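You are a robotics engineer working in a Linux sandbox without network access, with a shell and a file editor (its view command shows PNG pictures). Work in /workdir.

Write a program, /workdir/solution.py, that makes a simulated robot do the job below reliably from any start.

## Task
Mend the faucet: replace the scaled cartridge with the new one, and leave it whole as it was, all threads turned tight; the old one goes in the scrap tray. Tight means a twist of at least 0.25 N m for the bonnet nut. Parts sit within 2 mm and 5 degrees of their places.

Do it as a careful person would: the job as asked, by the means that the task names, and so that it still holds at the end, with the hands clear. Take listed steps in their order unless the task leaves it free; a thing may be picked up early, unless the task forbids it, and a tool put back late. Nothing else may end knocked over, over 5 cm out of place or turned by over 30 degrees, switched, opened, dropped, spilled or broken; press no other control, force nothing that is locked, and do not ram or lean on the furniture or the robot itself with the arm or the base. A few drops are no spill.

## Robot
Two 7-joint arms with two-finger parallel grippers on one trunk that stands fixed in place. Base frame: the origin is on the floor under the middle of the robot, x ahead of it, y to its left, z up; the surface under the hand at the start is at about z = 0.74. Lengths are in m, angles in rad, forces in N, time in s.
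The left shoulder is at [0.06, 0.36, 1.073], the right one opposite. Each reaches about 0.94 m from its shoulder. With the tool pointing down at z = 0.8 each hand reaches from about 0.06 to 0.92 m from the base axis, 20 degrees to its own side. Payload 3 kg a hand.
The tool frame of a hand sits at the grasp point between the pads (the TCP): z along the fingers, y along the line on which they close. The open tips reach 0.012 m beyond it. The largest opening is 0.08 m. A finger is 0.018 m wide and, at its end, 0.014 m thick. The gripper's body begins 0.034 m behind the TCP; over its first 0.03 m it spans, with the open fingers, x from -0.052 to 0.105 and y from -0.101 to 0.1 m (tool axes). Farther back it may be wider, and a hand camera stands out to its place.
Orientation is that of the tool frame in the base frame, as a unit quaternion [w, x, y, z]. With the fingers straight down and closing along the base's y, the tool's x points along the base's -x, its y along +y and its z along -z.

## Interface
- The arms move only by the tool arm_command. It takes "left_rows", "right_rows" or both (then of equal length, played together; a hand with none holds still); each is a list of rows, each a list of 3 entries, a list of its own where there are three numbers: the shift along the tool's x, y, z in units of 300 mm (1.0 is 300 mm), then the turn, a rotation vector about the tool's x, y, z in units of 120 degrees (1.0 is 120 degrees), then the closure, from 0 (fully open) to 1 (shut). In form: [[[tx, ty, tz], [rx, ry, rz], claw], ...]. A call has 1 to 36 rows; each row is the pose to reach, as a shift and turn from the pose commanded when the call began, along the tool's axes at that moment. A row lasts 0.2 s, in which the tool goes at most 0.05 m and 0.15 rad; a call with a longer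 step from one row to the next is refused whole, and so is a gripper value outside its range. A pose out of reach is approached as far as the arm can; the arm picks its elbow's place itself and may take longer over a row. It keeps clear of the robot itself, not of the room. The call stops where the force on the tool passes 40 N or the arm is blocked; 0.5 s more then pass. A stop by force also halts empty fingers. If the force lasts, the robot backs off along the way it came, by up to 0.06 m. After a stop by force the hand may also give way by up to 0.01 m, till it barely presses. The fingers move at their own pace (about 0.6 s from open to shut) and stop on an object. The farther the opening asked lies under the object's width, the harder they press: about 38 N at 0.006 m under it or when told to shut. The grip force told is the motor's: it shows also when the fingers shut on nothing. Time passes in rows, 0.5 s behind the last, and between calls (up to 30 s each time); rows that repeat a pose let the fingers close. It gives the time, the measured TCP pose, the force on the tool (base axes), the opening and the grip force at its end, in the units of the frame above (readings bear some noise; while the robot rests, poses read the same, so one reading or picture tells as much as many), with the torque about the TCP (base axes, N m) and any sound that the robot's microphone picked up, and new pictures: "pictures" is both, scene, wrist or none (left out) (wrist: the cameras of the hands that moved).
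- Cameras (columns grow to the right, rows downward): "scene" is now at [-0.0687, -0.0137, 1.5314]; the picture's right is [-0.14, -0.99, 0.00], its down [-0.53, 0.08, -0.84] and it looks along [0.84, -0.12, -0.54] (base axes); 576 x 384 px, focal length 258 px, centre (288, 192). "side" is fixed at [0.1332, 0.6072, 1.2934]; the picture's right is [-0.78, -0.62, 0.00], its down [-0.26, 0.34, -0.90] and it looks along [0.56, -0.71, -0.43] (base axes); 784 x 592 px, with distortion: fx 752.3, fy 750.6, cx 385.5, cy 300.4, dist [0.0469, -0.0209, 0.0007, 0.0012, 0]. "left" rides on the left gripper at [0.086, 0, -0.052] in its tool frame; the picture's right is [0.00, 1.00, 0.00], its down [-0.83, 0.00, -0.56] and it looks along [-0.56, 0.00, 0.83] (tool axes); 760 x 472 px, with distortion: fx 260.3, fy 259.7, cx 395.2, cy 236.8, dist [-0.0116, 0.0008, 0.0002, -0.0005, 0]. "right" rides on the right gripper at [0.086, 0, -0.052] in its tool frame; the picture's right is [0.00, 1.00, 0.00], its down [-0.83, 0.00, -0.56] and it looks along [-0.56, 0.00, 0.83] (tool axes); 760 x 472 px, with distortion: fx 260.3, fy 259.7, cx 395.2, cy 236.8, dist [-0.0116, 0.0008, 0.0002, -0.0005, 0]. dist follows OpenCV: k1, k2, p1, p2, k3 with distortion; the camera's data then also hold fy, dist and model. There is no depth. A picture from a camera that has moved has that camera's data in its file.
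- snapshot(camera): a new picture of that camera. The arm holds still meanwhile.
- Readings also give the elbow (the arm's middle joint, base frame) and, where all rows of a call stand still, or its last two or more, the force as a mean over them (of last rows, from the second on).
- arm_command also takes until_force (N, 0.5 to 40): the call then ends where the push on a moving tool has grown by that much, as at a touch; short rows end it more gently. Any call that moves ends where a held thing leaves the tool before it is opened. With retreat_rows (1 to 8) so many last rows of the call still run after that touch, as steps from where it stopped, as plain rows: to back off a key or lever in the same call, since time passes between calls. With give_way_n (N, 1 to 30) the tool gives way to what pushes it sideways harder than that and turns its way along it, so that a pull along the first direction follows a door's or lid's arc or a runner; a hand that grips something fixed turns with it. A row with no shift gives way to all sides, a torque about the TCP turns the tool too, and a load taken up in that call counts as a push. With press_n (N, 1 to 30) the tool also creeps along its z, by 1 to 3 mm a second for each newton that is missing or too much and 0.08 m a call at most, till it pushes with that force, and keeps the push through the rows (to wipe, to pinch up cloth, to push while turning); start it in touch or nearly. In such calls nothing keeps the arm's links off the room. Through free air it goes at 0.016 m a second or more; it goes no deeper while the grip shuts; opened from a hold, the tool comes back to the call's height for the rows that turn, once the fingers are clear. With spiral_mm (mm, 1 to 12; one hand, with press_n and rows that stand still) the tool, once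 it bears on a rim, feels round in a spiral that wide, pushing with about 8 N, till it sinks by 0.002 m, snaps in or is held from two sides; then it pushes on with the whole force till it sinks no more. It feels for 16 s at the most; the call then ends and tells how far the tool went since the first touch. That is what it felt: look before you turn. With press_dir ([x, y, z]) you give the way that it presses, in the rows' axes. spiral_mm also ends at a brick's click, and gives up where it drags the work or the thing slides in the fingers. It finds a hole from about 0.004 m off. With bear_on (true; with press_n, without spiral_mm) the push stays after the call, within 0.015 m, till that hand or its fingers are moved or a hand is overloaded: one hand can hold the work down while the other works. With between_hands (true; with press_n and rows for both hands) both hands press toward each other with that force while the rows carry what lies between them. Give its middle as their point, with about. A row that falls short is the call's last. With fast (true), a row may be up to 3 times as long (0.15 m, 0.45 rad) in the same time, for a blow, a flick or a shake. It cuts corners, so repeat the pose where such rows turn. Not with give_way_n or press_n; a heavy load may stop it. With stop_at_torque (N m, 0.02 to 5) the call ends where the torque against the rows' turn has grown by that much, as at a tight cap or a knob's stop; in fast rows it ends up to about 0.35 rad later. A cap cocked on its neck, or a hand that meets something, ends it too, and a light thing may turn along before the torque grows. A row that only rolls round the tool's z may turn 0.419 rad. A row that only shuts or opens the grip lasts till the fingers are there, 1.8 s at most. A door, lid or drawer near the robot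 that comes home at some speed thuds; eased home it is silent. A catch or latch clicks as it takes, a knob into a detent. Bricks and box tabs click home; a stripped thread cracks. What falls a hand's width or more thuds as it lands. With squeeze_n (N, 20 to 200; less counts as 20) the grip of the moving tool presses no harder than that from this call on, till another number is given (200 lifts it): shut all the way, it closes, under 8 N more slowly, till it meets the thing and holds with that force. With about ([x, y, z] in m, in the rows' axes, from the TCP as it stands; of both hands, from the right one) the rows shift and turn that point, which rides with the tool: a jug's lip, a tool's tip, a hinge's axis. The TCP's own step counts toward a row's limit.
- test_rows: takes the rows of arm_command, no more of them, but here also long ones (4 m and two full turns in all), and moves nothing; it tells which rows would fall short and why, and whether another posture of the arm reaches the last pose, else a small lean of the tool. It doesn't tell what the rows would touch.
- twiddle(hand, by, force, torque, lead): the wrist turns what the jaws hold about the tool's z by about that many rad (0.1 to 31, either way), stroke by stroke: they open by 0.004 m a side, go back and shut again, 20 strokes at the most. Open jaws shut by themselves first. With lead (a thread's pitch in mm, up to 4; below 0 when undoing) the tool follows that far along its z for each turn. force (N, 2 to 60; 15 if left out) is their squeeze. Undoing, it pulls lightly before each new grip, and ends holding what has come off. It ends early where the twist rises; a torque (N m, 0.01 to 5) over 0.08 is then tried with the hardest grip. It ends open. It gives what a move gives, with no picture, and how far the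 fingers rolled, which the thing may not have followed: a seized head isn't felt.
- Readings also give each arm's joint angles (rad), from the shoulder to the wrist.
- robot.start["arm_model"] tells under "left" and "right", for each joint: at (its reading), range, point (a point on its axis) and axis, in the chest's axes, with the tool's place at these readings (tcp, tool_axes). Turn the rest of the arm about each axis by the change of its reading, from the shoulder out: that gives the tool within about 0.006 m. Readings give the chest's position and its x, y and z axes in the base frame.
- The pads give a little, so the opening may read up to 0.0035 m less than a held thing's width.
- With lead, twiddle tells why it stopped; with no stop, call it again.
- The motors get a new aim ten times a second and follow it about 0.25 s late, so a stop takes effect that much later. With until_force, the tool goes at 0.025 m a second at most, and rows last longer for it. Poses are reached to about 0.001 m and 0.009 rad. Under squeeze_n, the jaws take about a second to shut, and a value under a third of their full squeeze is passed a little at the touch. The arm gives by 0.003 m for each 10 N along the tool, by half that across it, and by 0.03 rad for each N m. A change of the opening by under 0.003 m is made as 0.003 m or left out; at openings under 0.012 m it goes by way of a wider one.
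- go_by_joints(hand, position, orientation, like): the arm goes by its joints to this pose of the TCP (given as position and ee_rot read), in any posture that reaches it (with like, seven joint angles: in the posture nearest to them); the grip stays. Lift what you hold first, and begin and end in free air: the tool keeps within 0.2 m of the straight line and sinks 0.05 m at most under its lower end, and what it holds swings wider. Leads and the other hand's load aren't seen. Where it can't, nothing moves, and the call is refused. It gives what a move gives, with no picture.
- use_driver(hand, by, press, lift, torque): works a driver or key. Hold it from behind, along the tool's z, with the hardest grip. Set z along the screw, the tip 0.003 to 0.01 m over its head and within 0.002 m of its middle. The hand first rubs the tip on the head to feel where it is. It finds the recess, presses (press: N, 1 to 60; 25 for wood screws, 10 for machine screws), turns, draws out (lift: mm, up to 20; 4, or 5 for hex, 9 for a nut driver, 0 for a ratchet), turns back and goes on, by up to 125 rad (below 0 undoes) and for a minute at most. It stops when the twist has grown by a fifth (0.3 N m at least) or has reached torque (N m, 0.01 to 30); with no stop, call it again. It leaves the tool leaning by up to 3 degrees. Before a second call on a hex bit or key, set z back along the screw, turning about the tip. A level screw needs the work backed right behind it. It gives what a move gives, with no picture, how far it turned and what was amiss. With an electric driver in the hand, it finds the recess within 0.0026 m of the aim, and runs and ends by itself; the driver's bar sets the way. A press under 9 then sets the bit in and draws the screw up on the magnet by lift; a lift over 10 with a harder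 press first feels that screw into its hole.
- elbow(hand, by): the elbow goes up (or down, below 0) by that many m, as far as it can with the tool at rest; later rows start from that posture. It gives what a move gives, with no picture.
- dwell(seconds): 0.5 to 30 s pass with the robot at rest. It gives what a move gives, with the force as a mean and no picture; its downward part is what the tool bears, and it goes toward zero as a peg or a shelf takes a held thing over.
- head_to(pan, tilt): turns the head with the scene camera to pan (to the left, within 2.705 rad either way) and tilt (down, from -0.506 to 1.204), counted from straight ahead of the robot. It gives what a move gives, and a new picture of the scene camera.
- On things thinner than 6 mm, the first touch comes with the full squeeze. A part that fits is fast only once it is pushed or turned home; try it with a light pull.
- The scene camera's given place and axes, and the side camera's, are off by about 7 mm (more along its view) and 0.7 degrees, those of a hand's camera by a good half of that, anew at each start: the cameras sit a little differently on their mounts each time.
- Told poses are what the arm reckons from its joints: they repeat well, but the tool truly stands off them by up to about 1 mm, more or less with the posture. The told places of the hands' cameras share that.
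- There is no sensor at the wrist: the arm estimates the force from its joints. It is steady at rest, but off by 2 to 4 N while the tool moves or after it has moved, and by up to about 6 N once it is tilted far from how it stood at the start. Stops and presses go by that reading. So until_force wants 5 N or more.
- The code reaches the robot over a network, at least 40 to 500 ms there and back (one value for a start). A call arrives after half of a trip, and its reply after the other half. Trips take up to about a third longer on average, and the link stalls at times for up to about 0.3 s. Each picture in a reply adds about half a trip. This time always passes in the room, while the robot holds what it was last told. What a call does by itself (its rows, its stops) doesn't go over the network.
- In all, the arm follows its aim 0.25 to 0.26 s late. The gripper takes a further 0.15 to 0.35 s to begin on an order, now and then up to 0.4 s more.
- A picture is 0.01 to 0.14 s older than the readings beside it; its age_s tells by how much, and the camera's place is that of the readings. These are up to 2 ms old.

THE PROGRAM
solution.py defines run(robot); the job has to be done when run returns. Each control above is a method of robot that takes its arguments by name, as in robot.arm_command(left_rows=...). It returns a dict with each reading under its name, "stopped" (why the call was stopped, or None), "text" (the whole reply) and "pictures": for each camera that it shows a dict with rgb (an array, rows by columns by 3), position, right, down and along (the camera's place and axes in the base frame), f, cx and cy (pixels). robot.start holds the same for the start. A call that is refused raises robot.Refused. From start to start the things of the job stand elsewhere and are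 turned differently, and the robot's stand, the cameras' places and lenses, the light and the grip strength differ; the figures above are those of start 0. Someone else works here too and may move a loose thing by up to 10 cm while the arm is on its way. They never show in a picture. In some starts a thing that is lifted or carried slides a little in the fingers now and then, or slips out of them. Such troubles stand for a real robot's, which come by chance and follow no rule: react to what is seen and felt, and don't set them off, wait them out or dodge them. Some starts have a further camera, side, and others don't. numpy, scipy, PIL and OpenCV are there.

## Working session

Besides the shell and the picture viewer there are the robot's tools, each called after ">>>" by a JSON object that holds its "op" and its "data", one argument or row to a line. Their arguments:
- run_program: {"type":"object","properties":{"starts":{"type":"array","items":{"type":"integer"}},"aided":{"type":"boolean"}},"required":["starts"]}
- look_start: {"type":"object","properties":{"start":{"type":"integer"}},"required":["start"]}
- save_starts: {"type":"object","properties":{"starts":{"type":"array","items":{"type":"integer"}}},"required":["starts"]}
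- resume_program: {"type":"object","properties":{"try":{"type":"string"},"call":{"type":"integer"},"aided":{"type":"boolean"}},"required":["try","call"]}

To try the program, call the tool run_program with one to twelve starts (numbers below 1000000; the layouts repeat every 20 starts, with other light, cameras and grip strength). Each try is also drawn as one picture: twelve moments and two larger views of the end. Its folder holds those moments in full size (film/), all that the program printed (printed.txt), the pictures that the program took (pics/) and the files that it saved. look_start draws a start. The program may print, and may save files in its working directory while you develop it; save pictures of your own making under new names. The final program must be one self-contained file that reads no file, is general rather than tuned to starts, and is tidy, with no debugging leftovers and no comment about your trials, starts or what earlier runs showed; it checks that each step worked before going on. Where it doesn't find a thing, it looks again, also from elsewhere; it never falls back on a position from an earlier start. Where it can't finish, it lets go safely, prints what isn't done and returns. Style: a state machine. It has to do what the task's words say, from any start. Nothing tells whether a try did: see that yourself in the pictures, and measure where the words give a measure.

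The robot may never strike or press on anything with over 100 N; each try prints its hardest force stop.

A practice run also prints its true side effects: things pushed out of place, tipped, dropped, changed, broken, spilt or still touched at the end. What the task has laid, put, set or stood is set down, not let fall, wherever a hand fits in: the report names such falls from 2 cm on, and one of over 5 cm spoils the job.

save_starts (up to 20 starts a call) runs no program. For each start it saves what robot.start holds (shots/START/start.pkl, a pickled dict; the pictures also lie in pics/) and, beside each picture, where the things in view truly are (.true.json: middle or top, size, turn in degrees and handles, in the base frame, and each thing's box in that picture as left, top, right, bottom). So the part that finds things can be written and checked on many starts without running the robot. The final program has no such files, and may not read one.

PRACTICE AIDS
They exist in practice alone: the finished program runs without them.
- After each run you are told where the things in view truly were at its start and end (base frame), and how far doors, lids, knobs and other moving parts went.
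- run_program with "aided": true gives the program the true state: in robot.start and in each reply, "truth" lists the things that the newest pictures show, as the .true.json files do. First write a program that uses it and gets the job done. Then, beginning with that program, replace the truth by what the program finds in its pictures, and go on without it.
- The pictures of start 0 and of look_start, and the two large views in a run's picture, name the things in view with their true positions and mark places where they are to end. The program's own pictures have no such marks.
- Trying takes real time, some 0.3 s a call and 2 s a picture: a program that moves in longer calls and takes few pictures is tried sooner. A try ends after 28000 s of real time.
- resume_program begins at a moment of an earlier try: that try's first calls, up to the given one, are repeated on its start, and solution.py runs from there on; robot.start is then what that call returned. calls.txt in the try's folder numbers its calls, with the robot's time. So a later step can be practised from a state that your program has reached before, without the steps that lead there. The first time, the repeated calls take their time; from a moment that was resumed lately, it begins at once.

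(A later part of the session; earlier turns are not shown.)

```bash
cd /workdir; cat src/d_scene.py
```

```text
# ---------------------------------------------------------------------------------------------
# What is known of the bench
# ---------------------------------------------------------------------------------------------

TABLE_GUESS = 0.74
BENCH = ((0.25, 1.0), (-0.62, 0.62))      # the ranges of x and y in which things are looked for
SURE, LIKELY, HUNCH = 0.45, 0.38, 0.25    # how well an outline has to match
SOCKET = upright(0.085 * UP, math.pi / 2)
STEM_TOP = 0.150
TRAY_FLOOR = 0.004


def on_bench(point):
    return all(low < value < high for value, (low, high) in zip(point, BENCH))


def lean_of(grasp):
    """The angle, about the closing line, between the axis of a held part and the hand's."""
    return math.atan2(grasp.R[0, 2], -grasp.R[2, 2])


def is_endwise(grasp):
    """Whether a part is held by its two ends."""
    return abs(grasp.R[1, 2]) > 0.7


Grip = collections.namedtuple("Grip", "tool width cost")


class Part:
    """A part of the faucet.

    seat is its pose in the faucet's frame, and entry how far above that it first meets the faucet.
    top and waist are the (height, width) in mm at which it is gripped when it stands and when it
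    does not.  sides is from how many sides it can be gripped standing, and leans are the turns
    about y and x with which it may come to rest.
    """
    sides, leans = 24, [(tilt, 0) for tilt in (0, 0.5, math.pi / 2, 2.5, math.pi)]

    def __init__(self, name, model, seat, entry, top, waist):
        self.name, self.model, self.seat, self.entry = name, model, seat, entry
        self.top, self.waist = np.multiply(top, MM), np.multiply(waist, MM)
        self.seated, self.pose = True, None

    @property
    def stands(self):
        return self.pose.tilt < 0.3

    def middle(self, pose):
        return pose.to_world(self.model.middle)

    def lowest(self, pose):
        return pose.to_world(self.model.skin)[:, 2].min()

    def footing(self, pose):
        """The point under the part's middle at the height of its lowest point."""
        return np.array([*self.middle(pose)[:2], self.lowest(pose)])

    def rests(self, spot):
        """For each way in which the part may stand or lie, its poses on a spot."""
        for a, b in self.leans:
            pose = Pose(R=turn(a * Y) @ turn(b * X))
            pose = pose.shifted(-self.footing(pose))
            yield [upright(spot, yaw) @ pose for yaw in round_about(1 if self.sides > 4 and a % math.pi == 0 else 24)]

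    def holds(self):
        """Where the part can be gripped as it now is: (height on its axis, width, hand yaws, cost)."""
        if self.stands:
            return [(*self.top, self.pose.yaw + round_about(self.sides), 0)]
        yaws = bearing(self.pose.R[:, 2]) + round_about(self.sides if self.pose.tilt > 2.8 else 2)
        return [(self.waist[0] if self.pose.tilt < 2.2 else 0.012, self.waist[1], yaws, 0)]

    def grips(self, table):
        """The grips that hold the part where it is, with the closing line level."""
        for height, width, yaws, cost in self.holds():
            point = self.pose.to_world(height * UP)
            point[2] = max(point[2], table + (0.013 if self.stands else 0.018))
            for yaw, pitch in itertools.product(yaws, np.arange(-6, 5) * 0.15):
                corner = 0.012 * math.cos(pitch) + 0.009 * abs(math.sin(pitch))
                yield Grip(hand_pose(point, yaw, pitch).raised(corner - 0.012), width, cost)

    def squared(self, grasp):
        """A pose in the tool frame, put right as shut fingers do it: centred and square to the closing line."""
        axis = grasp.R[:, 2]
        axes = turn(np.cross(axis, unit(axis * (Y if is_endwise(grasp) else X + UP)))) @ grasp.R
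        if self.sides == 4 and np.linalg.norm(grasp.p) > 0.048:
            axes = axes @ turn(wrap(bearing(axes[1]), math.pi / 2) * UP)
        return Pose(self.middle(grasp) * (X + UP) - axes @ self.model.middle, axes)

    def placings(self, grasp, spot, tilt):
        """Tool poses at which the held part rests on a spot with its axis at that tilt."""
        pitch = wrap(tilt - (math.pi / 2 if is_endwise(grasp) else lean_of(grasp)))
        tools = [hand_pose(spot, yaw, pitch) for yaw in round_about(12)] if -1.0 < pitch < 0.69 else []
        return [tool.shifted(spot - self.footing(tool @ grasp)) for tool in tools]


class Cartridge(Part):
    sides, leans = 4, [(tilt, 0) for tilt in (0, 1.15, math.pi / 2, 2.0)]

    def holds(self):
        """One that lies can also be gripped nearer to its foot, or by its ends."""
        if self.stands:
            return super().holds()
        (height, width), length = self.waist, self.model.high[2]
        yaws = bearing(self.pose.R[:, 2]) + round_about(2)
        ends = [(length / 2, length, yaws + math.pi / 2, 1)] if abs(self.pose.R[2, 2]) < 0.2 else []
        return [(share * height, width, yaws, (1 - share) / 2) for share in (1, 0.65, 0.25)] + ends


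class Handle(Part):
    sides, leans = 2, [(0, 0), (-0.2, 0), (-0.06, math.pi), (-0.4, math.pi), (0.2, math.pi / 2), (0.2, -math.pi / 2)]

    def holds(self):
        """One that has fallen over is gripped by its rim, in line with the lever, to be turned about that."""
        if self.pose.tilt < 0.6:
            return [(*self.top, self.pose.yaw + round_about(2), 0)]
        across = self.pose.yaw + math.pi / 2 if self.pose.tilt > 2.6 else bearing(self.pose.R[:, 2])
        return [(*self.waist, across + round_about(2), 0)]

    def placings(self, grasp, spot, tilt):
        """Gripped by its rim it is stood on its edge, or just over that, and tips onto its base by itself."""
        if tilt or abs(grasp.R[1, 0]) < 0.7:
            return super().placings(grasp, spot, tilt)
        tools = super().placings(grasp, spot, math.copysign(0.3, lean_of(grasp)))
        return [tool.raised(max(0, spot[2] + 0.015 - tool.p[2])) for tool in tools]


class Scene:
    """Where the faucet, its parts and the things around it are."""

    def __init__(self):
        self.old = Cartridge("scaled cartridge", OLD, SOCKET, 0.022, (61.5, 9), (27, 35))
        self.new = Cartridge("new cartridge", NEW, SOCKET, 0.022, (61.5, 9), (27, 35))
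        self.nut = Part("bonnet nut", NUT, upright(0.096 * UP), 0.012, (24.5, 48), (19, 48))
        self.dome = Part("trim dome", DOME, upright(0.092 * UP), 0.030, (28.5, 55), (24, 55))
        self.handle = Handle("handle", HANDLE, upright(0.135 * UP), 0.015, (14.5, 42), (1, 42))
        self.parts = [self.old, self.new, self.nut, self.dome, self.handle]
        self.new.seated = False
        self.faucet = self.tray = self.board = self.leaflet = None

    @property
    def table(self):
        return TABLE_GUESS if self.faucet is None else self.faucet.p[2]

    def seat(self, part):
        return self.faucet @ part.seat

    def assembly(self):
        """The faucet with the parts that now sit on it."""
        model = BODY
        for part in self.parts:
            if part.seated:
                model = model.plus(part.model, part.seat)
        return model

    def things(self, *but):
        """All that is known to stand on the table, as (model, pose)."""
        known = [(BODY, self.faucet), (SPOUT_END, self.faucet), (TRAY, self.tray), (BOARD, self.board),
                 (LEAFLET, self.leaflet)] + [(part.model, part.pose) for part in self.parts if part not in but]
        return [(model, pose) for model, pose in known if pose is not None]

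    @contextlib.contextmanager
    def supposing(self, part, elsewhere):
        """The scene as it will be once a part is elsewhere, or picked up if that is None."""
        pose, part.pose = part.pose, elsewhere
        try:
            yield
        finally:
            part.pose = pose

    def occupied(self, points, margin, *but):
        return np.any([model.holds(pose.to_local(points), margin) for model, pose in self.things(*but)], axis=0)

    def is_free(self, points, margin, floor=0.0):
        return points[:, 2].min() > self.table + floor - 2 * MM and not self.occupied(points, margin).any()

    def on_faucet(self, part):
        return np.linalg.norm(self.faucet.to_local(part.middle(part.pose))[:2]) < 0.03

    def in_tray(self, part):
        x, y, z = self.tray.to_local(part.middle(part.pose))
        return abs(x) < 0.05 and abs(y) < 0.07 and z < 0.045

    def free_spots(self, view):
        """Places of bare table that are well clear of all things, the handiest first."""
        handiest = self.faucet.p - 0.15 * X
        spots = handiest + lattice((140, 400, 0), (20, 20, 1))
        spots = spots[(spots[:, 0] > 0.43) & ~self.occupied(spots + 0.02 * UP, 0.085)]
        chosen, patch = [], lattice((45, 45, 0), (9, 9, 1))
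        for spot in sorted(spots, key=lambda spot: np.linalg.norm(spot - handiest)):
            apart = all(np.linalg.norm(spot - other) > 0.05 for other in chosen)
            if apart and (view.share_of("table", spot + patch) or 0) > 0.7:
                chosen.append(spot)
        return chosen[:8]

    def set_faucet(self, pose):
        """A slight lean of the fitted model is the camera's; what counts is the axis at the top."""
        top = 0.125 * UP
        self.faucet = upright(pose.to_world(top) - top, pose.yaw)
        for part in self.parts:
            if part.seated:
                part.pose = self.seat(part)

    def track_faucet(self, view):
        """Bring the faucet's pose up to date from a view; False if it isn't seen near its last place."""
        model = self.assembly()
        view = view.among((p.model, p.pose) for p in self.parts if not p.seated and p.pose is not None)
        is_close = np.linalg.norm(view.camera.pose.p - self.faucet.p) < 0.33
        freedom = dict(shift=(3, 3, 2 if is_close else 0.05), twist=(0.3, 0.3, 3))
        near = fit(model, self.faucet, [view], **freedom)
        guesses = [self.faucet.rolled(angle) for angle in np.arange(-4, 5) * 0.05]
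        wide = seek(model, guesses, view, lattice((24, 24, 0), (1.5, 1.5, 1)), keep=2, **freedom)
        match, pose = max((view.match(model, near), near), wide, key=lambda entry: entry[0])
        if match >= SURE:
            self.set_faucet(pose)
        return match >= SURE

    def find_faucet(self, view):
        """Look for the faucet wherever something shines."""
        model, spots = self.assembly(), []
        for middle, _ in view.blobs("shine", self.table + 0.09, 1e-5, 4e-3):
            if on_bench(middle) and all(np.linalg.norm(middle - spot) > 0.04 for spot in spots):
                spots.append(middle)
        column = Model(*BODY.solids[1:3], *[Placed(p.model.solids[0], p.seat) for p in self.parts if p.seated])
        shifts = lattice((60, 60, 0), (2, 2, 1))
        rough = []
        for spot in spots:
            guess = upright([spot[0], spot[1], self.table])
            scores = view.sweep(column, guess, shifts)
            rough.append((scores.max(), guess.p + shifts[scores.argmax()]))
        found = [seek(model, [upright(p, yaw) for yaw in round_about(48)], view, lattice((6, 6, 0), (2, 2, 1)),
                      keep=2, shift=(4, 4, 2), twist=(0.3, 0.3, 5))
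                 for _, p in sorted(rough, key=lambda entry: -entry[0])[:4]]
        match, pose = max(found, key=lambda entry: entry[0], default=(0, None))
        if match >= SURE:
            self.set_faucet(pose)
        return match >= SURE

    def find_flat(self, view, model, colour, z):
        """The pose of the tray or the board, from its patch of colour."""
        size = model.high[:2] - model.low[:2]
        for _, rim in view.blobs(colour, self.table + z, 0.6 * size.prod(), 1.7 * size.prod(), gap=7):
            centre, sides, angle = cv2.minAreaRect(np.float32(rim[:, :2]))
            if on_bench(centre) and (np.abs(np.sort(sides) - size) < 0.045).all():
                yaw = math.radians(angle + (90 if sides[0] > sides[1] else 0))
                guesses = [upright([*centre, self.table], yaw + a) for a in (-0.08, 0, 0.08)]
                match, pose = seek(model, guesses, view.among([(BODY, self.faucet)]), lattice((24, 24, 0), (2, 2, 1)),
                                   keep=2, shift=(6, 6, 0.3), twist=(0.1, 0.1, 4))
                return pose if match > 0.3 else guesses[1]
        return None

    def find_leaflet(self, view):
        """The leaflet leans back from the line where its white meets the table."""
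        bright = cv2.morphologyEx(view.mask("white") & view.mask("shine"), cv2.MORPH_OPEN, np.ones((3, 3), np.uint8))
        x, y = np.meshgrid(np.arange(0.55, 1.15, 0.004), np.arange(-0.75, 0.55, 0.01))
        floor = np.stack([x, y, 0 * x + self.table], -1)
        pixels = view.camera.project(floor)
        seen = view.among(self.things()[:2]).shows(floor.reshape(-1, 3)).reshape(x.shape)
        white, green = (sample(np.float32(mask), pixels) * seen for mask in (bright, view.mask("table") & ~bright))
        edge = (green[:, :-6] + green[:, 1:-5] > 1.5) & (white[:, 4:-2] < 0.5) & (white[:, 5:-1] + white[:, 6:] > 1.2)
        foot, best = floor[:, 4:-2][edge], ([], 0.0)
        for yaw in np.arange(-0.7, 0.7, 0.02):
            depth = foot @ heading(yaw)
            for line in np.abs(depth - depth[:, None]) < 0.004:
                if line.sum() > len(best[0]):
                    best = np.flatnonzero(line), yaw
        if len(best[0]) < 15:
            return None
        guess = upright(np.median(foot[best[0]], axis=0), best[1])
        return seek(LEAFLET, [guess], view, lattice((6, 150, 0), (3, 2, 1)) @ guess.R.T,
                    shift=(5, 10, 0.3), twist=(0.1, 0.1, 2))[1]

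    def survey(self, view):
        """Note the things that only stand by, as far as the view shows them."""
        self.tray = self.find_flat(view, TRAY, "red", 0.025) or self.tray
        self.board = self.find_flat(view, BOARD, "wood", 0.012) or self.board
        self.leaflet = self.find_leaflet(view) or self.leaflet

    def shows_tray(self, view):
        """Whether the tray is still in its place: red within its rim and not around it."""
        view = view.among(self.things()[:2] + [(p.model, p.pose) for p in self.parts if p.pose is not None])
        grid = lattice((90, 110, 0), (5, 5, 1))
        beyond = (np.abs(grid[:, :2]) - TRAY.high[:2]).max(1)
        within = view.share_of("red", self.tray.to_world(grid[beyond < -0.01] + 0.02 * UP))
        around = view.among([(TRAY, self.tray)]).share_of("red", self.tray.to_world(grid[beyond > 0.012]))
        return (within or 0) > 0.7 and (around or 0) < 0.15

    def rating(self, part, view, pose):
        """How well a part at a pose explains the view, by outline and colour."""
        return view.match(part.model, pose) * min(1.0, 0.3 + view.colour_match(part.model, pose))

    def best_roll(self, part, views, pose, count):
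        """Turn a cartridge about its axis till its rib and square stem fit the views."""
        barrel, keys = Model(*part.model.solids[:2]), Model(*part.model.solids[2:])

        def evidence(rolled):
            total = 0.0
            for view in views:
                behind = view.among([(barrel, rolled)])
                total += (behind.support(keys, rolled) - 0.3).sum()
                total -= 20 * (behind.share_of("blue", rolled.to_world(keys.skins[1] * [1, 0.6, 1])) or 0.0)
            return total
        return max((pose.rolled(angle) for angle in round_about(count)), key=evidence)

    def refine(self, part, pose, views):
        """Fit a loose part near a pose to the views, of which the last is the closest: (rating, pose)."""
        views = [view.among(self.things(part)) for view in views]
        freedom = dict(shift=(4, 4, 4), twist=(4, 4, 8))
        pose = seek(part.model, [pose], views[-1], lattice((15, 15, 9), (1, 1, 3)), **freedom)[1]
        pose = fit(part.model, pose, views, reach=4, **freedom)
        if isinstance(part, Cartridge):
            pose = fit(part.model, self.best_roll(part, views, pose, 36), views, reach=3, **freedom)
        rating = self.rating(part, views[-1], pose)
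        return rating, upright(part.middle(pose) - part.model.middle, pose.yaw) if pose.tilt < 0.06 else pose

    def track(self, part, views):
        """Bring a part's pose up to date; False if the last view doesn't show it about there."""
        if part.seated:
            return self.track_faucet(views[-1])
        rating, pose = self.refine(part, part.pose, views)
        if rating >= LIKELY:
            part.pose = pose
        return rating >= LIKELY

    def track_held(self, part, view, tool, grasp):
        """How a part now sits in the fingers; None if it isn't seen there."""
        guess, axes = tool @ grasp, tool.R
        freedom = dict(shift=(2, 0.5, 3), twist=(0.5, 4, 5), axes=axes)
        near = fit(part.model, guess, [view], **freedom)
        guesses = [guess.turned(angle * axes[:, 1], tool.p) for angle in np.arange(-5, 6) * 0.12]
        wide = seek(part.model, guesses, view, lattice((12, 0, 18), (1, 1, 1)) @ axes.T, **freedom)
        match, pose = max((view.match(part.model, near) + 0.02, near), wide, key=lambda entry: entry[0])
        if isinstance(part, Cartridge) and not self.occupied(pose.to_world(part.model.skin), 0.004).any():
            pose = self.best_roll(part, [view], pose, 4)
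        return part.squared(tool.inverse() @ pose) if match >= SURE else None

    def perched(self, part, view):
        """Poses that a part may have on top of the faucet."""
        seat, rise, poses = self.seat(part), (STEM_TOP - part.seat.p[2]) / 2, []
        rolls = round_about(24 if part is self.handle else 1)
        for tilt, sides in ((0, 1), (0.25, 6), (0.55, 12))[:2 if part is self.handle else 3]:
            guesses = [seat.rolled(roll).turned(tilt * heading(angle), part.middle(seat)).raised(rise)
                       for angle in round_about(sides) for roll in rolls]
            poses.append(seek(part.model, guesses, view, lattice((4 + 16 * tilt, 4 + 16 * tilt, rise / MM + 2), (2, 2, 2)),
                              shift=(4, 4, 4), twist=(5, 5, 10))[1])
        return [pose for pose in poses if pose.p[2] > seat.p[2] - 0.006]

    def strewn(self, part, view, spot, rise):
        """Poses that a part may have near a spot, on the table or up to rise mm above it."""
        poses = [seek(part.model, rests, view, lattice((30, 30, rise / 2), (2, 2, 9)), keep=2,
                      shift=(6, 6, 1 + rise / 3), twist=(5, 5, 10))[1]
                 for rests in part.rests([spot[0], spot[1], self.table + rise / 2 * MM])]
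        skins = [pose.to_world(part.model.skin) for pose in poses]
        return [pose for pose, skin in zip(poses, skins)
                if view.shows(skin).mean() > 0.4 and self.occupied(skin, -2 * MM, part).mean() < 0.5]

    def likeliest(self, part, view, poses, count):
        rated = sorted(((self.rating(part, view, pose), pose) for pose in poses), key=lambda entry: -entry[0])
        return [pose for rating, pose in rated[:count] if rating > HUNCH]

    def is_on_table(self, view, point):
        """Whether what shows around a point, apart from the known things, is the table's top."""
        ring = np.array([[*(point + 0.065 * heading(angle))[:2], self.table] for angle in round_about(48)])
        share = view.share_of("table", ring)
        return share is None or share > 0.45

    def candidates(self, part, view):
        """Where a view from high up may show a lost part, the likeliest places first."""
        view = view.among(self.things(part))
        x, y = np.meshgrid(np.arange(*BENCH[0], 0.003), np.arange(*BENCH[1], 0.003))
        spots = view.clutter(np.stack([x, y, 0 * x + self.table + 0.02], -1))
        places = [self.perched(part, view)] + [self.strewn(part, view, spot, 6) for spot in spots
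                                               if self.is_on_table(view, spot)]
        found = [pose for poses in places for pose in self.likeliest(part, view, poses, 1)]
        return sorted(found, key=lambda pose: np.linalg.norm(pose.p - self.faucet.p) - self.rating(part, view, pose))

    def identify(self, part, guess, views):
        """The pose of a part that close views show near a guess; None if they don't."""
        guesses, middle = [guess], part.middle(guess)
        for view in (view.among(self.things(part)) for view in views):
            is_high = middle[2] > self.table + 0.07
            poses = self.perched(part, view) if is_high else self.strewn(part, view, middle, 18)
            guesses += self.likeliest(part, view, poses, 3)
        fitted = [self.refine(part, pose, views)[1] for pose in guesses]
        ratings = [min(self.rating(part, view.among(self.things(part)), pose) for view in views) for pose in fitted]
        return fitted[np.argmax(ratings)] if max(ratings) >= LIKELY else None
```

```bash
cd /workdir; cat src/f_skills.py
```

```text
# ---------------------------------------------------------------------------------------------
# Looking, fetching, placing and fastening
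# ---------------------------------------------------------------------------------------------

PITCH, THREAD_TURNS = 0.0015, 4
STANDING, LYING, UPTURNED = (0,), (math.pi / 2, -math.pi / 2), (math.pi,)
TIGHT = 0.4           # N m, with a margin over the twist that is asked for

# tools(part, grasp) gives the tool poses that put a held part there, and suits(part, pose) sifts them.
Place = collections.namedtuple("Place", "tools suits", defaults=[lambda part, pose: True])


def swing(start, end):
    return abs(wrap(hand_yaw(end) - hand_yaw(start)))


class Mechanic:
    """The skills that the job is made of.  Each raises Trouble if it does not work out."""

    def __init__(self, robot):
        self.right, self.left = Hand(robot, "right"), Hand(robot, "left")
        self.scene = Scene()
        self.overview = None

    # Getting about

    def route(self, hand, goal):
        """Go up, across at the lowest height that is free, and down.  A load is not kept high for long."""
        skin = hand.skin(hand.width)
        if hand.held:
            skin = np.vstack([skin, hand.grasp.to_world(hand.held.model.skin)])

        def is_clear(pose):
            return self.scene.is_free(pose.to_world(skin), 0.012, floor=0.05 if far else 0.0)

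        far = np.linalg.norm((goal.p - hand.aim.p)[:2]) > 0.03
        for cruise in self.scene.table + np.arange(0.14 if far and not hand.held else 0.04, 0.42, 0.02):
            start, end = (pose.raised(max(0, cruise - pose.p[2])) for pose in (hand.aim, goal))
            if all(map(is_clear, hand.path(start, end, 0.015, 0.1))):
                hand.move(start)
                hand.move(end)
                if hand.held and far:
                    hand.move([end, *itertools.takewhile(is_clear, hand.path(end, goal, 0.01, 0.1))][-1])
                if end.p[2] > goal.p[2]:
                    hand.creep(goal)
                return
        raise Trouble(f"the {hand.name} hand has no free way")

    def travel(self, hand, goal):
        """Bring a hand to a pose, with the other one out of the way."""
        other = self.left if hand is self.right else self.right
        if not other.aim.is_near(other.rest, 0.02, 0.2):
            self.route(other, other.rest)
        if not hand.held:
            hand.unwind()
        self.route(hand, goal)

    def is_workable(self, hand, tool, width, margin):
        """Whether a hand at that opening can come down to a pose without touching anything."""
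        poses = [tool.raised(height) for height in (0, 0.03, 0.06)]
        return (all(hand.reaches(pose) for pose in poses)
                and all(self.scene.is_free(pose.to_world(hand.skin(width)), margin) for pose in poses))

    # Looking

    def calibrate(self, hand):
        """Find the camera's true mount from the open fingertips, twice alike."""
        hand.grip(OPENING)
        found = []
        for yaw in (0, -0.3, 0.3, -0.6, 0.6, 0):
            hand.move(hand.rest.rolled(yaw))
            match, mount = calibrate(hand.picture(), mean_pose(hand.told_mounts))
            alike = [other for other in found if other.is_near(mount, MM, 0.01)]
            if match > SURE and alike:
                hand.mount = mean_pose(alike + [mount])
                return
            found.append(mount)
        raise Trouble(f"the {hand.name} camera does not show its fingers")

    def lookouts(self, hands):
        """Views of the table from one high place after another."""
        for x, y, pitch in ((0.5, 0.15, 0), (0.68, 0.25, -0.4), (0.48, 0.36, -0.5), (0.62, 0.0, -0.3)):
            for hand in hands:
                self.travel(hand, hand_pose([x, y * hand.side, 1.07], 0, pitch))
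                yield self.look(hand)

    def look(self, hand):
        """A view from where the hand is.  A part that it carries is checked and measured anew."""
        view = hand.view()
        if not hand.held:
            return view
        grasp = self.scene.track_held(hand.held, view, hand.pose, hand.grasp)
        if grasp is None:
            raise Trouble(f"the {hand.held.name} is not seen in the fingers")
        hand.grasp = grasp
        return view.among([(hand.held.model, hand.pose @ grasp)])

    def find_faucet(self, hand):
        for view in self.lookouts([hand]):
            if (self.scene.faucet and self.scene.track_faucet(view)) or self.scene.find_faucet(view):
                self.scene.survey(view)
                return view
        raise Trouble("the faucet is not to be seen")

    def find_tray(self):
        for view in self.lookouts([self.left]):
            self.scene.survey(view)
            if self.scene.tray and self.scene.shows_tray(view):
                return
        raise Trouble("the scrap tray is not to be seen")

    def close_views(self, part, point):
        """Up to two views of a point from nearby and from different sides."""
        for hand in (self.right, self.left):
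            facing, poses = bearing(point - hand.shoulder), []
            for aside, back, pitch in itertools.product((-0.6, 0.6, 0, -1.4, 1.4, 2.2), (0.01, 0.07), (0, 0.4)):
                yaw = facing - hand.side * aside
                pose = hand_pose(point - back * heading(yaw) + 0.11 * UP, yaw, pitch)
                eye = (pose @ hand.mount).p
                hidden = any(m.hides(p.to_local(point[None]), p.to_local(eye))[0] for m, p in self.scene.things(part))
                apart = all(abs(wrap(yaw - hand_yaw(other))) > 0.5 for other in poses)
                if len(poses) < 2 and apart and not hidden and self.is_workable(hand, pose, OPENING, 0.015):
                    poses.append(pose)
            if poses:
                hand.grip(OPENING)
                return [self.travel(hand, pose) or self.look(hand) for pose in poses]
        return []

    def locate(self, part):
        """Search for a loose part whose place isn't known."""
        if part.pose is not None:
            return
        for view in self.lookouts([self.right, self.left]):
            if self.scene.track_faucet(view) or self.scene.find_faucet(view):
                self.scene.survey(view)
            for guess in self.scene.candidates(part, view)[:2]:
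                with self.scene.supposing(part, guess):
                    views = self.close_views(part, part.middle(guess) + 0.005 * UP)
                part.pose = self.scene.identify(part, guess, views) if views else None
                if part.pose is not None:
                    return
        raise Trouble(f"the {part.name} is not to be found")

    # Where a part can go

    def onto_faucet(self):
        def tools(part, grasp):
            seats = [self.scene.seat(part).rolled(angle) for angle in round_about(24 if part is self.scene.nut else 1)]
            return [tool for tool in (seat @ grasp.inverse() for seat in seats) if hand_tilt(tool) < 0.35]
        return Place(tools)

    def onto(self, spots, tilts):
        return Place(lambda part, grasp: [tool for tilt in tilts for spot in spots
                                          for tool in part.placings(grasp, spot, tilt)])

    def onto_table(self, tilts=STANDING):
        return self.onto(self.scene.free_spots(self.overview), tilts)

    def into_tray(self):
        spots = [self.scene.tray.to_world(np.array([0, y, TRAY_FLOOR])) for y in (0, -0.025, 0.025)]
        return self.onto(spots, STANDING + LYING)

    def on_the_way(self, tilts, onward):
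        """Resting on the table in such a way that the part can then go on to a place."""
        known = {}

        def suits(part, pose):
            way = pose.R[:, 2 if tilts is LYING else 0]
            key = (*np.round(part.footing(pose)[:2] / 0.02), round(bearing(way) / 0.26))
            if key not in known:
                with self.scene.supposing(part, pose):
                    known[key] = self.plan(self.right, part, onward) is not None
            return known[key]
        return Place(self.onto_table(tilts).tools, suits)

    def destination(self, hand, part, grasp, place, width, start):
        """The easiest tool pose, coming from start, at which a held part is at its place; or None."""
        def cost(tool):
            return hand.effort(tool) + 0.5 * swing(start, tool) + 10 * np.linalg.norm(tool.p - tools[0].p)

        tools = place.tools(part, grasp)
        for tool in sorted(filter(hand.reaches, tools), key=cost):
            if all(self.is_workable(hand, pose, width, 0.002) for pose in (tool, tool.backed(0.025))):
                if place.suits(part, tool @ grasp):
                    return tool
        return None

    def plan(self, hand, part, place):
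        """The easiest grip from which a part can go to a place, and the opening for it; or None."""
        pose, on_faucet = part.pose, self.scene.on_faucet(part)
        skin = pose.to_world(part.model.skin)

        def cost(grip):
            return grip.cost + hand.effort(grip.tool) + 0.3 * swing(hand.aim, grip.tool)

        def options(margin, spare):
            for grip in grips:
                tool, opening = grip.tool, min(OPENING, grip.width + spare)
                fits = not gripper(round(opening / MM)).holds(tool.to_local(skin)).any()
                if fits and self.is_workable(hand, tool, opening, 0.002 if on_faucet else margin):
                    end = self.destination(hand, part, part.squared(tool.inverse() @ pose), place, opening, tool)
                    if end:
                        yield cost(grip) + 0.5 * hand.effort(end), grip, opening

        threaded = on_faucet and part is self.scene.nut and part.stands
        grips = sorted((grip for grip in part.grips(self.scene.table)
                        if hand.reaches(grip.tool) and (not threaded or hand_tilt(grip.tool) < 0.1)), key=cost)
        for margin, spare in ((0.008, 0.024), (0.002, 0.024), (0.001, 0.012)):
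            with self.scene.supposing(part, None):
                best = min(itertools.islice(options(margin, spare), 6), key=lambda option: option[0], default=None)
            if best:
                return best[1:]
        return None

    # Fetching

    def close_on(self, hand, part, grip, views=()):
        """With the open fingers about a part: look, centre them and shut them."""
        point = UP * part.pose.to_local(grip.tool.p)
        before = part.pose.to_world(point)
        if self.scene.track(part, [*views, self.look(hand)]):
            hand.creep(grip.tool.shifted(part.pose.to_world(point) - before))
        hand.grip(0)
        if not -0.005 < hand.width - grip.width < (0.008 if isinstance(part, Cartridge) else 0.003):
            raise Trouble(f"the fingers missed the {part.name}")

    def take(self, hand, part, place):
        """Pick a part up, or off the faucet, so that it can go to a place; False if no grip allows that."""
        views = []
        for _ in range(6):
            self.locate(part)
            planned = self.plan(hand, part, place)
            if planned is None:
                return False
            grip, opening = planned
            if views and hand.aim.is_near(grip.tool.raised(0.05), 0.008, 0.15):
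                break
            hand.grip(OPENING)
            self.travel(hand, grip.tool.raised(0.05))
            views = views[-1:] + [self.look(hand)]
            if not self.scene.track(part, views):
                views = []
                if part.seated:
                    self.find_faucet(hand)
                else:
                    part.pose = None
        else:
            raise Trouble(f"the {part.name} does not stay in its place")
        hand.grip(opening)
        hand.creep(grip.tool.raised(0.035))
        hand.creep(grip.tool)
        self.close_on(hand, part, grip, views)
        self.lift(hand, part)
        return True

    def lift(self, hand, part):
        """Draw the gripped part up till it is clear; if it sticks, it is let back down."""
        on_faucet, part.seated = self.scene.on_faucet(part), False
        hand.grasp = part.squared(hand.pose.inverse() @ part.pose)
        if on_faucet and part is self.scene.nut:
            self.unscrew(hand, part)
        start = hand.aim
        clear = self.scene.table + STEM_TOP + 0.015 - part.lowest(start @ hand.grasp) if on_faucet else 0.025
        stuck = on_faucet and hand.play(hand.path(start, start.raised(0.012), 0.001, 0.1))
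        if stuck or hand.play(hand.path(hand.aim, start.raised(max(clear, 0.025)), 0.005, 0.1), until_force=12):
            hand.touch(start)
            raise Trouble(f"the {part.name} does not come free")
        hand.held, part.pose = part, None
        self.look(hand)

    def fetch(self, hand, part, place):
        """Take a part; one that lies badly for that is first set somewhere handier, upright if possible."""
        for _ in range(5):
            if self.take(hand, part, place):
                return
            standing = self.onto_table()
            lying = self.on_the_way(LYING, standing)
            if not any(self.shift(part, stage) for stage in (standing, lying, self.on_the_way(UPTURNED, lying))):
                break
        raise Trouble(f"there is no way to take the {part.name}")

    def shift(self, part, place):
        """Move a part to a place with either hand; False if neither can."""
        for hand in (self.right, self.left):
            if self.take(hand, part, place):
                self.set_down(hand, place)
                return True
        return False

    # Placing

    def spare_width(self, hand):
        return min(OPENING, hand.width + 0.024)

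    def hover(self, hand, place, height):
        """Hold the carried part that far over its place; gives the view from there."""
        tool = self.destination(hand, hand.held, hand.grasp, place, self.spare_width(hand), hand.aim)
        if tool is None:
            raise Trouble(f"the {hand.held.name} can't be brought to its place")
        self.travel(hand, tool.raised(height))
        return self.look(hand)

    def nearest(self, hand, place):
        """Of the tool poses that put the carried part at a place, the one that the hand is over."""
        def distance(tool):
            return np.linalg.norm(tool.p - hand.aim.p) + 0.1 * np.linalg.norm(tool.R - hand.aim.R)
        tool = min(place.tools(hand.held, hand.grasp), key=distance, default=None)
        if tool is None:
            raise Trouble(f"the {hand.held.name} has turned in the fingers")
        return tool

    def rest(self, hand):
        """Note that the carried part now rests where it is."""
        part, hand.held = hand.held, None
        part.pose = hand.pose @ hand.grasp
        return part

    def release(self, hand):
        """Open the fingers, draw them back and go up."""
        hand.grip(self.spare_width(hand))
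        hand.move(hand.aim.backed(0.025), 0.01)
        hand.move(hand.aim.raised(0.025), 0.015)
        hand.grip(OPENING)

    def set_down(self, hand, place):
        self.hover(hand, place, 0.025)
        self.lower(hand, place)

    def lower(self, hand, place):
        """Lower the carried part till it rests on what is under it, let go, and see that it stays."""
        tool = self.nearest(hand, place)
        hand.creep(tool.raised(0.02))
        hand.touch(tool.raised(-0.012))
        self.look(hand)
        if abs(hand.pose.p[2] - self.nearest(hand, place).p[2]) > 0.007:
            hand.move(hand.aim.raised(0.04))
            raise Trouble(f"something is in the way of the {hand.held.name}")
        part = self.rest(hand)
        self.release(hand)
        if not self.scene.track(part, [self.look(hand)]):
            part.pose = None
            self.locate(part)

    def gap(self, hand):
        """How far above its seat the carried part is seen to be."""
        self.scene.track_faucet(self.look(hand))
        return (hand.pose @ hand.grasp).p[2] - self.scene.seat(hand.held).p[2]

    def offer(self, hand, part, rest):
        """Bring the carried part onto the faucet till it is at most that far above its seat."""
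        top = part.entry if part.is_cartridge else STEM_TOP - part.seat.p[2]
        if not self.scene.track_faucet(self.hover(hand, self.onto_faucet(), top + 0.02)):
            self.find_faucet(hand)
            if not self.scene.track_faucet(self.hover(hand, self.onto_faucet(), top + 0.02)):
                raise Trouble("the faucet is not where it was")
        hand.move(self.nearest(hand, self.onto_faucet()).raised(top + 0.012))
        hand.heard = ""
        if not hand.touch(self.nearest(hand, self.onto_faucet()).raised(part.entry + 0.007)):
            self.gap(hand)
            hand.move(self.nearest(hand, self.onto_faucet()).raised(part.entry + 0.005))
            hand.touch(self.nearest(hand, self.onto_faucet()).raised(-0.008))
        for _ in range(2):
            gap = self.gap(hand)
            if gap > rest:
                hand.press(10, spiral_mm=3)
                gap = self.gap(hand)
            if gap > rest and part.sides <= 4:
                hand.press(8, 0.14 * np.sin(round_about(32)))
                gap = self.gap(hand)
            if gap < rest:
                return
        hand.move(hand.aim.raised(top + 0.02 - gap), 0.005)
        raise Trouble(f"the {part.name} does not go onto the faucet")

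    # Fastening

    def regrip(self, hand, nut, winding):
        """Let go of the nut, turn the wrist back and take hold again."""
        hand.grip(nut.top[1] + 0.018)
        hand.roll(winding - hand.winding(hand.aim))
        tool = hand_pose(nut.pose.to_world(nut.top[0] * UP), hand_yaw(hand.aim))
        hand.move(tool)
        self.close_on(hand, nut, Grip(tool, nut.top[1], 0))

    def unscrew(self, hand, nut):
        """Turn the gripped nut to the left under a light pull, till it rises off its thread."""
        for stroke in range(2 * THREAD_TURNS + 2):
            if stroke:
                self.regrip(hand, nut, WRIST_SWING)
            hand.grasp, level = nut.squared(hand.pose.inverse() @ nut.pose), hand.pose.p[2]
            angle = (hand.winding(hand.aim) + WRIST_SWING) / 3
            for _ in range(3):
                if hand.roll(-angle, 0.145, press_n=5, press_dir=[0, 0, -1]):
                    raise Trouble("the hand is stopped while it undoes the bonnet nut")
                if hand.pose.p[2] - level > 0.008:
                    return
        raise Trouble("the bonnet nut does not come off")

    def tighten(self, hand, nut):
        """Turn the nut to the right till it resists, and is then felt to bear the twist."""
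        turned = 0.0
        for _ in range(3 * THREAD_TURNS):
            self.regrip(hand, nut, -WRIST_SWING)
            start = hand.winding(hand.pose)
            stopped = hand.roll(2 * WRIST_SWING - 0.4, 0.145, press_n=4, stop_at_torque=TIGHT)
            turned += hand.winding(hand.pose) - start
            if (stopped or turned > 2 * math.pi * THREAD_TURNS) and self.wrench(hand, nut) >= TIGHT:
                return
        raise Trouble("the bonnet nut does not get tight")

    def wrench(self, hand, nut):
        """Turn on in small steps, as hard as the fingers can, and let go; gives the twist that the nut bore."""
        twists = []
        for _ in range(7):
            hand.play([hand.aim.rolled(0.055)] * 3)
            twists.append(hand.twist)
        hand.grip(nut.top[1] + 0.018)
        return max(twists) - hand.twist

    def press_home(self, hand, part):
        """Push a part that rests on its seat till it snaps in."""
        for force in (20, 30, 30):
            if "snap" not in hand.heard:
                hand.press(force)
        if "snap" not in hand.heard:
            raise Trouble(f"the {part.name} does not snap home")

    def confirm_seated(self, hand, part):
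        """Let go of a fitted part and see that it sits in its place."""
        self.release(hand)
        view = self.look(hand)
        self.scene.track_faucet(view)
        if not self.scene.track(part, [view]):
            part.pose = None
        if part.pose is None or np.linalg.norm(part.pose.p - self.scene.seat(part).p) > 0.003:
            raise Trouble(f"the {part.name} does not sit in its place")
        part.seated, part.pose = True, self.scene.seat(part)
```

```bash
cd /workdir; kill -- -6309; cat src/e_arm.py src/g_states.py
```

```text
# ---------------------------------------------------------------------------------------------
# Arms
# ---------------------------------------------------------------------------------------------

OPENING = 0.08
WRIST_MIDDLE, WRIST_SWING = -0.785, 2.5      # the range of the last joint that is used
UPPER_ARM, FOREARM, FOREARM_KINK = 0.3266, 0.3928, 0.2116
WRIST_OFFSET, HAND_LENGTH, ARM_SPAN = 0.088, 0.207, 0.70

# The wrist's height and distance from the shoulder, the forearm's roll, the wrist's bend, and how
# far to the right of the middle of its range the last joint is turned.
Posture = collections.namedtuple("Posture", "height span roll bend winding")


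class Trouble(Exception):
    """A step did not work out."""


class Hand:
    """One arm with its gripper and camera."""

    def __init__(self, robot, name):
        self.robot, self.name = robot, name
        self.side = 1 if name == "left" else -1
        self.shoulder = np.array([0.06, 0.36 * self.side, 1.073])
        self.rest = hand_pose([0.46, 0.42 * self.side, 1.08])
        self.note(robot.start)
        self.usual_joints = self.joints
        self.aim, self.calm_calls, self.closure, self.heard = self.pose, 1, 0.0, ""
        self.mount, self.told_mounts = None, []
        self.held, self.grasp = None, None       # the part that it carries, and its pose in the tool frame

    def note(self, readings):
        w, x, y, z = readings[f"{self.name}_ee_rot"]
        self.pose = Pose(readings[f"{self.name}_position"], Rotation.from_quat([x, y, z, w]).as_matrix())
        self.width, self.twist = readings[f"{self.name}_width"], readings[f"{self.name}_wrist_torque"][2]
        self.joints = readings[f"{self.name}_joint angles"]

    @property
    def is_empty(self):
        return self.width < 0.004

    def picture(self):
        """A new picture.  The told place of the camera is steadier than the tool's, so it refines that."""
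        picture = self.robot.snapshot(camera=self.name)["pictures"][self.name]
        self.told_mounts.append(self.pose.inverse() @ told_pose(picture))
        self.pose = told_pose(picture) @ mean_pose(self.told_mounts).inverse()
        return picture

    def view(self, picture=None):
        picture = picture or self.picture()
        return View(picture, self.pose @ self.mount, [(gripper(round(self.width / MM)), self.pose)])

    def skin(self, width):
        """Points on the hand at that opening, in the tool frame."""
        return np.vstack([gripper(round(width / MM)).skin, CAMERA_BODY.skin])

    def posture(self, pose):
        """How the arm reaches a pose with its elbow straight up."""
        along, forearm = pose.R[:, 2], (pose.p - self.shoulder) * (X + Y)
        for _ in range(4):
            way = pose.p - HAND_LENGTH * along - WRIST_OFFSET * unit(forearm - forearm @ along * along) - self.shoulder
            span = math.hypot(*way)
            inner = math.acos(min(1, (span ** 2 + FOREARM ** 2 - UPPER_ARM ** 2) / (2 * span * FOREARM)))
            dip = min(1.5, inner + FOREARM_KINK - math.asin(way[2] / span))
            forearm = math.cos(dip) * heading(bearing(way)) - math.sin(dip) * UP
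        hinge = unit(np.cross(forearm, along))
        roll = math.acos(np.clip(hinge @ heading(bearing(way) + math.pi / 2), -1, 1))
        winding = wrap(math.atan2(hinge @ pose.R[:, 0], hinge @ pose.R[:, 1]) + self.side * WRIST_MIDDLE)
        return Posture(self.shoulder[2] + way[2], span, roll, math.acos(forearm @ along), winding)

    def winding(self, pose):
        return self.posture(pose).winding

    def effort(self, pose):
        """Upright poses with the wrist at ease and the arm not stretched cost least."""
        arm = self.posture(pose)
        return (4 * hand_tilt(pose) + 0.4 * abs(arm.winding - self.side * WRIST_MIDDLE) + 0.5 * arm.roll
                + 10 * max(0, arm.span + 0.02 - ARM_SPAN) + 5 * max(0, 0.35 - arm.bend))

    def reaches(self, pose):
        """Whether the arm gets to a pose without its wrist having to flip over."""
        arm = self.posture(pose)
        return (arm.span < ARM_SPAN and arm.height > TABLE_GUESS + 0.13 and arm.roll < 1.0 and arm.bend > 0.05
                and abs(arm.winding) < min(WRIST_SWING, 1.5 + 2.5 * arm.bend))

    def path(self, start, goal, step, angle_step):
        """Poses along a straight line; the hand turns the way that its last joint allows."""
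        spin = self.winding(start) - self.winding(goal)
        spin += wrap(hand_yaw(goal) - hand_yaw(start) - spin)
        lean = turn_vector(start.R.T @ turn(-spin * UP) @ goal.R)
        count = math.ceil(max(np.linalg.norm(goal.p - start.p) / step,
                              (abs(spin) + np.linalg.norm(lean)) / angle_step, 1))
        return [Pose(start.p + s * (goal.p - start.p), turn(s * spin * UP) @ start.R @ turn(s * lean))
                for s in np.arange(1, count + 1) / count]

    def rows(self, poses):
        steps = [self.aim.inverse() @ pose for pose in poses]
        return {f"{self.name}_rows": [[(s.p / 0.3).tolist(), (turn_vector(s.R) / math.radians(120)).tolist(),
                                       self.closure] for s in steps]}

    def play(self, poses, **options):
        """Run through poses; gives why the arm stopped early, or None."""
        while poses:
            count = 1
            while count < min(36, len(poses)) and self.aim.is_near(poses[count], 1.0, 2.0):
                count += 1
            reply = self.robot.arm_command(**self.rows(poses[:count]), **options)
            self.note(reply)
            self.heard += str(reply.get("heard") or "")
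            self.aim, poses = poses[count - 1], poses[count:]
            # The commanded pose isn't told: it is followed by reckoning and drawn toward the readings.
            calm = not reply["stopped"] and "press_n" not in options and self.aim.is_near(self.pose, 3 * MM, 0.03)
            self.calm_calls = self.calm_calls + 1 if calm else 0
            trust = 1 / np.clip(self.calm_calls, 1, 4)
            shift, twist = self.pose.p - self.aim.p, turn_vector(self.pose.R @ self.aim.R.T)
            self.aim = self.aim.turned(trust * twist).shifted(trust * shift)
            if "left the tool" in (reply["stopped"] or "") or (self.held and self.is_empty):
                raise Trouble(f"the {self.name} hand lost what it held")
            if reply["stopped"]:
                return reply["stopped"]
        return None

    def move(self, goal, step=0.035, **options):
        """Go to a pose through free air."""
        if self.aim.is_near(goal, 0.4 * MM, 0.005):
            return
        for _ in range(2):
            if self.play(self.path(self.aim, goal, step, 0.13), **options):
                raise Trouble(f"the {self.name} arm met something")
            if self.pose.is_near(goal, 0.005, 0.08):
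                return
        raise Trouble(f"the {self.name} arm fell short")

    def unwind(self):
        """If the elbow has swung far aside, go up and return to rest in the usual posture."""
        if abs(self.joints[4]) > self.posture(self.pose).roll + 0.7:
            self.play(self.path(self.aim, self.aim.raised(self.rest.p[2] - self.aim.p[2]), 0.035, 0.13))
            x, y, z, w = Rotation.from_matrix(self.rest.R).as_quat()
            self.note(self.robot.go_by_joints(hand=self.name, position=self.rest.p.tolist(),
                                              orientation=[w, x, y, z], like=self.usual_joints))
            self.aim, self.calm_calls = self.pose, 0

    def creep(self, goal):
        """Go to a pose close to things, ready to stop at a touch."""
        self.move(goal, 0.005, until_force=12)

    def touch(self, goal):
        """Go toward a pose till something is felt; False if nothing is."""
        return bool(self.play(self.path(self.aim, goal, 0.0025, 0.05), until_force=6))

    def press(self, force, rolls=(0,) * 10, **options):
        """Push straight down while the hand rolls through the given angles."""
        down = (-UP @ self.aim.R).tolist()
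        return self.play([self.aim.turned(-angle * UP) for angle in rolls], press_n=force, press_dir=down, **options)

    def roll(self, angle, step=0.4, **options):
        """Turn about the tool's own axis; gives why it stopped early, or None."""
        calls = math.ceil(abs(angle) / 1.7)
        for _ in range(calls):
            angles = np.linspace(0, angle / calls, 1 + math.ceil(abs(angle) / calls / step))[1:]
            stopped = self.play([self.aim.rolled(a) for a in angles], **options)
            if stopped:
                return stopped
        return None

    def grip(self, width):
        closure = float(np.clip(1 - width / OPENING, 0, 1))
        if closure != self.closure:
            self.closure, self.calm_calls = closure, 0
            self.play([self.aim] * 2)
            self.calm_calls = 0


# ---------------------------------------------------------------------------------------------
# The state machine
# ---------------------------------------------------------------------------------------------

class State(enum.Enum):
    SURVEY = "find the things"
    PULL_HANDLE = "pull the handle off"
    PULL_DOME = "pull the trim dome off"
    UNSCREW_NUT = "unscrew the bonnet nut"
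    SCRAP_OLD = "put the scaled cartridge in the scrap tray"
    SEAT_NEW = "put the new cartridge in"
    SCREW_NUT = "screw the bonnet nut tight"
    PRESS_DOME = "press the trim dome on"
    PRESS_HANDLE = "press the handle on"
    INSPECT = "check the work"
    RECOVER = "get the hands free"
    GIVE_UP = "let go"
    DONE = "done"


STEPS = list(State)[:list(State).index(State.RECOVER)]
TRIES = 5


class Repair(Mechanic):
    """Each step may be entered again after a mishap: it goes on from what is then seen."""

    def __init__(self, robot):
        super().__init__(robot)
        self.mishaps = (Trouble, robot.Refused)
        self.step, self.failures = State.SURVEY, dict.fromkeys(STEPS, 0)
        self.actions = {
            State.SURVEY: self.survey,
            State.PULL_HANDLE: lambda: self.take_off(self.scene.handle),
            State.PULL_DOME: lambda: self.take_off(self.scene.dome),
            State.UNSCREW_NUT: lambda: self.take_off(self.scene.nut),
            State.SCRAP_OLD: self.scrap_old,
            State.SEAT_NEW: self.seat_new,
            State.SCREW_NUT: self.screw_nut,
            State.PRESS_DOME: lambda: self.press_on(self.scene.dome),
            State.PRESS_HANDLE: lambda: self.press_on(self.scene.handle),
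            State.INSPECT: self.inspect,
            State.RECOVER: self.recover,
            State.GIVE_UP: self.give_up,
        }

    def run(self):
        state = State.SURVEY
        while state is not State.DONE:
            self.step = state if state in STEPS else self.step
            try:
                state = self.actions[state]() or STEPS[STEPS.index(state) + 1]
            except self.mishaps as mishap:
                print(f"Trying to {state.value}: {mishap}")
                self.failures[self.step] += 1
                state = State.RECOVER if self.failures[self.step] < TRIES else State.GIVE_UP

    def survey(self):
        for hand in (self.left, self.right):
            self.calibrate(hand)
        self.overview = self.find_faucet(self.right)
        self.locate(self.scene.new)

    def take_off(self, part):
        self.locate(part)
        if self.scene.on_faucet(part):
            table = self.onto_table()
            self.fetch(self.right, part, table)
            self.set_down(self.right, table)

    def scrap_old(self):
        old = self.scene.old
        self.locate(old)
        self.find_tray()
        if not self.scene.in_tray(old):
            self.fetch(self.left, old, self.into_tray())
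            if not self.scene.shows_tray(self.hover(self.left, self.into_tray(), 0.04)):
                self.find_tray()
                self.hover(self.left, self.into_tray(), 0.04)
            self.lower(self.left, self.into_tray())
        if not self.scene.in_tray(old):
            raise Trouble("the scaled cartridge is not in the tray")

    def seat_new(self):
        new = self.scene.new
        self.fetch(self.right, new, self.onto_faucet())
        self.offer(self.right, new, 0.004)
        self.confirm_seated(self.right, self.rest(self.right))

    def screw_nut(self):
        nut = self.scene.nut
        self.fetch(self.right, nut, self.onto_faucet())
        self.offer(self.right, nut, THREAD_TURNS * PITCH + 0.003)
        self.tighten(self.right, self.rest(self.right))
        self.confirm_seated(self.right, nut)

    def press_on(self, part):
        self.fetch(self.right, part, self.onto_faucet())
        self.offer(self.right, part, 0.004)
        self.press_home(self.right, self.rest(self.right))
        self.confirm_seated(self.right, part)

    def inspect(self):
        self.find_faucet(self.right)
        self.find_tray()
        if not self.scene.track(self.scene.old, [self.look(self.left)]):
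            self.scene.old.pose = None
        self.scrap_old()
        self.travel(self.left, self.left.rest)
        print("The faucet is mended.")
        return State.DONE

    def recover(self):
        """Put down whatever is still carried, open the hands, and go back to the step."""
        for hand in (self.right, self.left):
            part, hand.held = hand.held, None
            if part:
                hand.play([hand.aim] * 4)
            if part and not hand.is_empty:
                hand.held = part
                self.set_down(hand, self.onto_table(STANDING + LYING + UPTURNED))
            elif hand.closure > 0:
                self.release(hand)
        return self.step

    def give_up(self):
        """Let go without dropping anything, and tell what is left."""
        for hand in (self.right, self.left):
            try:
                if hand.held:
                    hand.touch(hand.aim.raised(self.scene.table - hand.aim.p[2]))
                    hand.held = None
                if hand.closure > 0:
                    self.release(hand)
                self.route(hand, hand.rest)
            except self.mishaps as mishap:
                print(f"Trying to {State.GIVE_UP.value}: {mishap}")
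        print("Not done: " + "; ".join(step.value for step in STEPS[STEPS.index(self.step):]) + ".")
        return State.DONE


def run(robot):
    Repair(robot).run()
```

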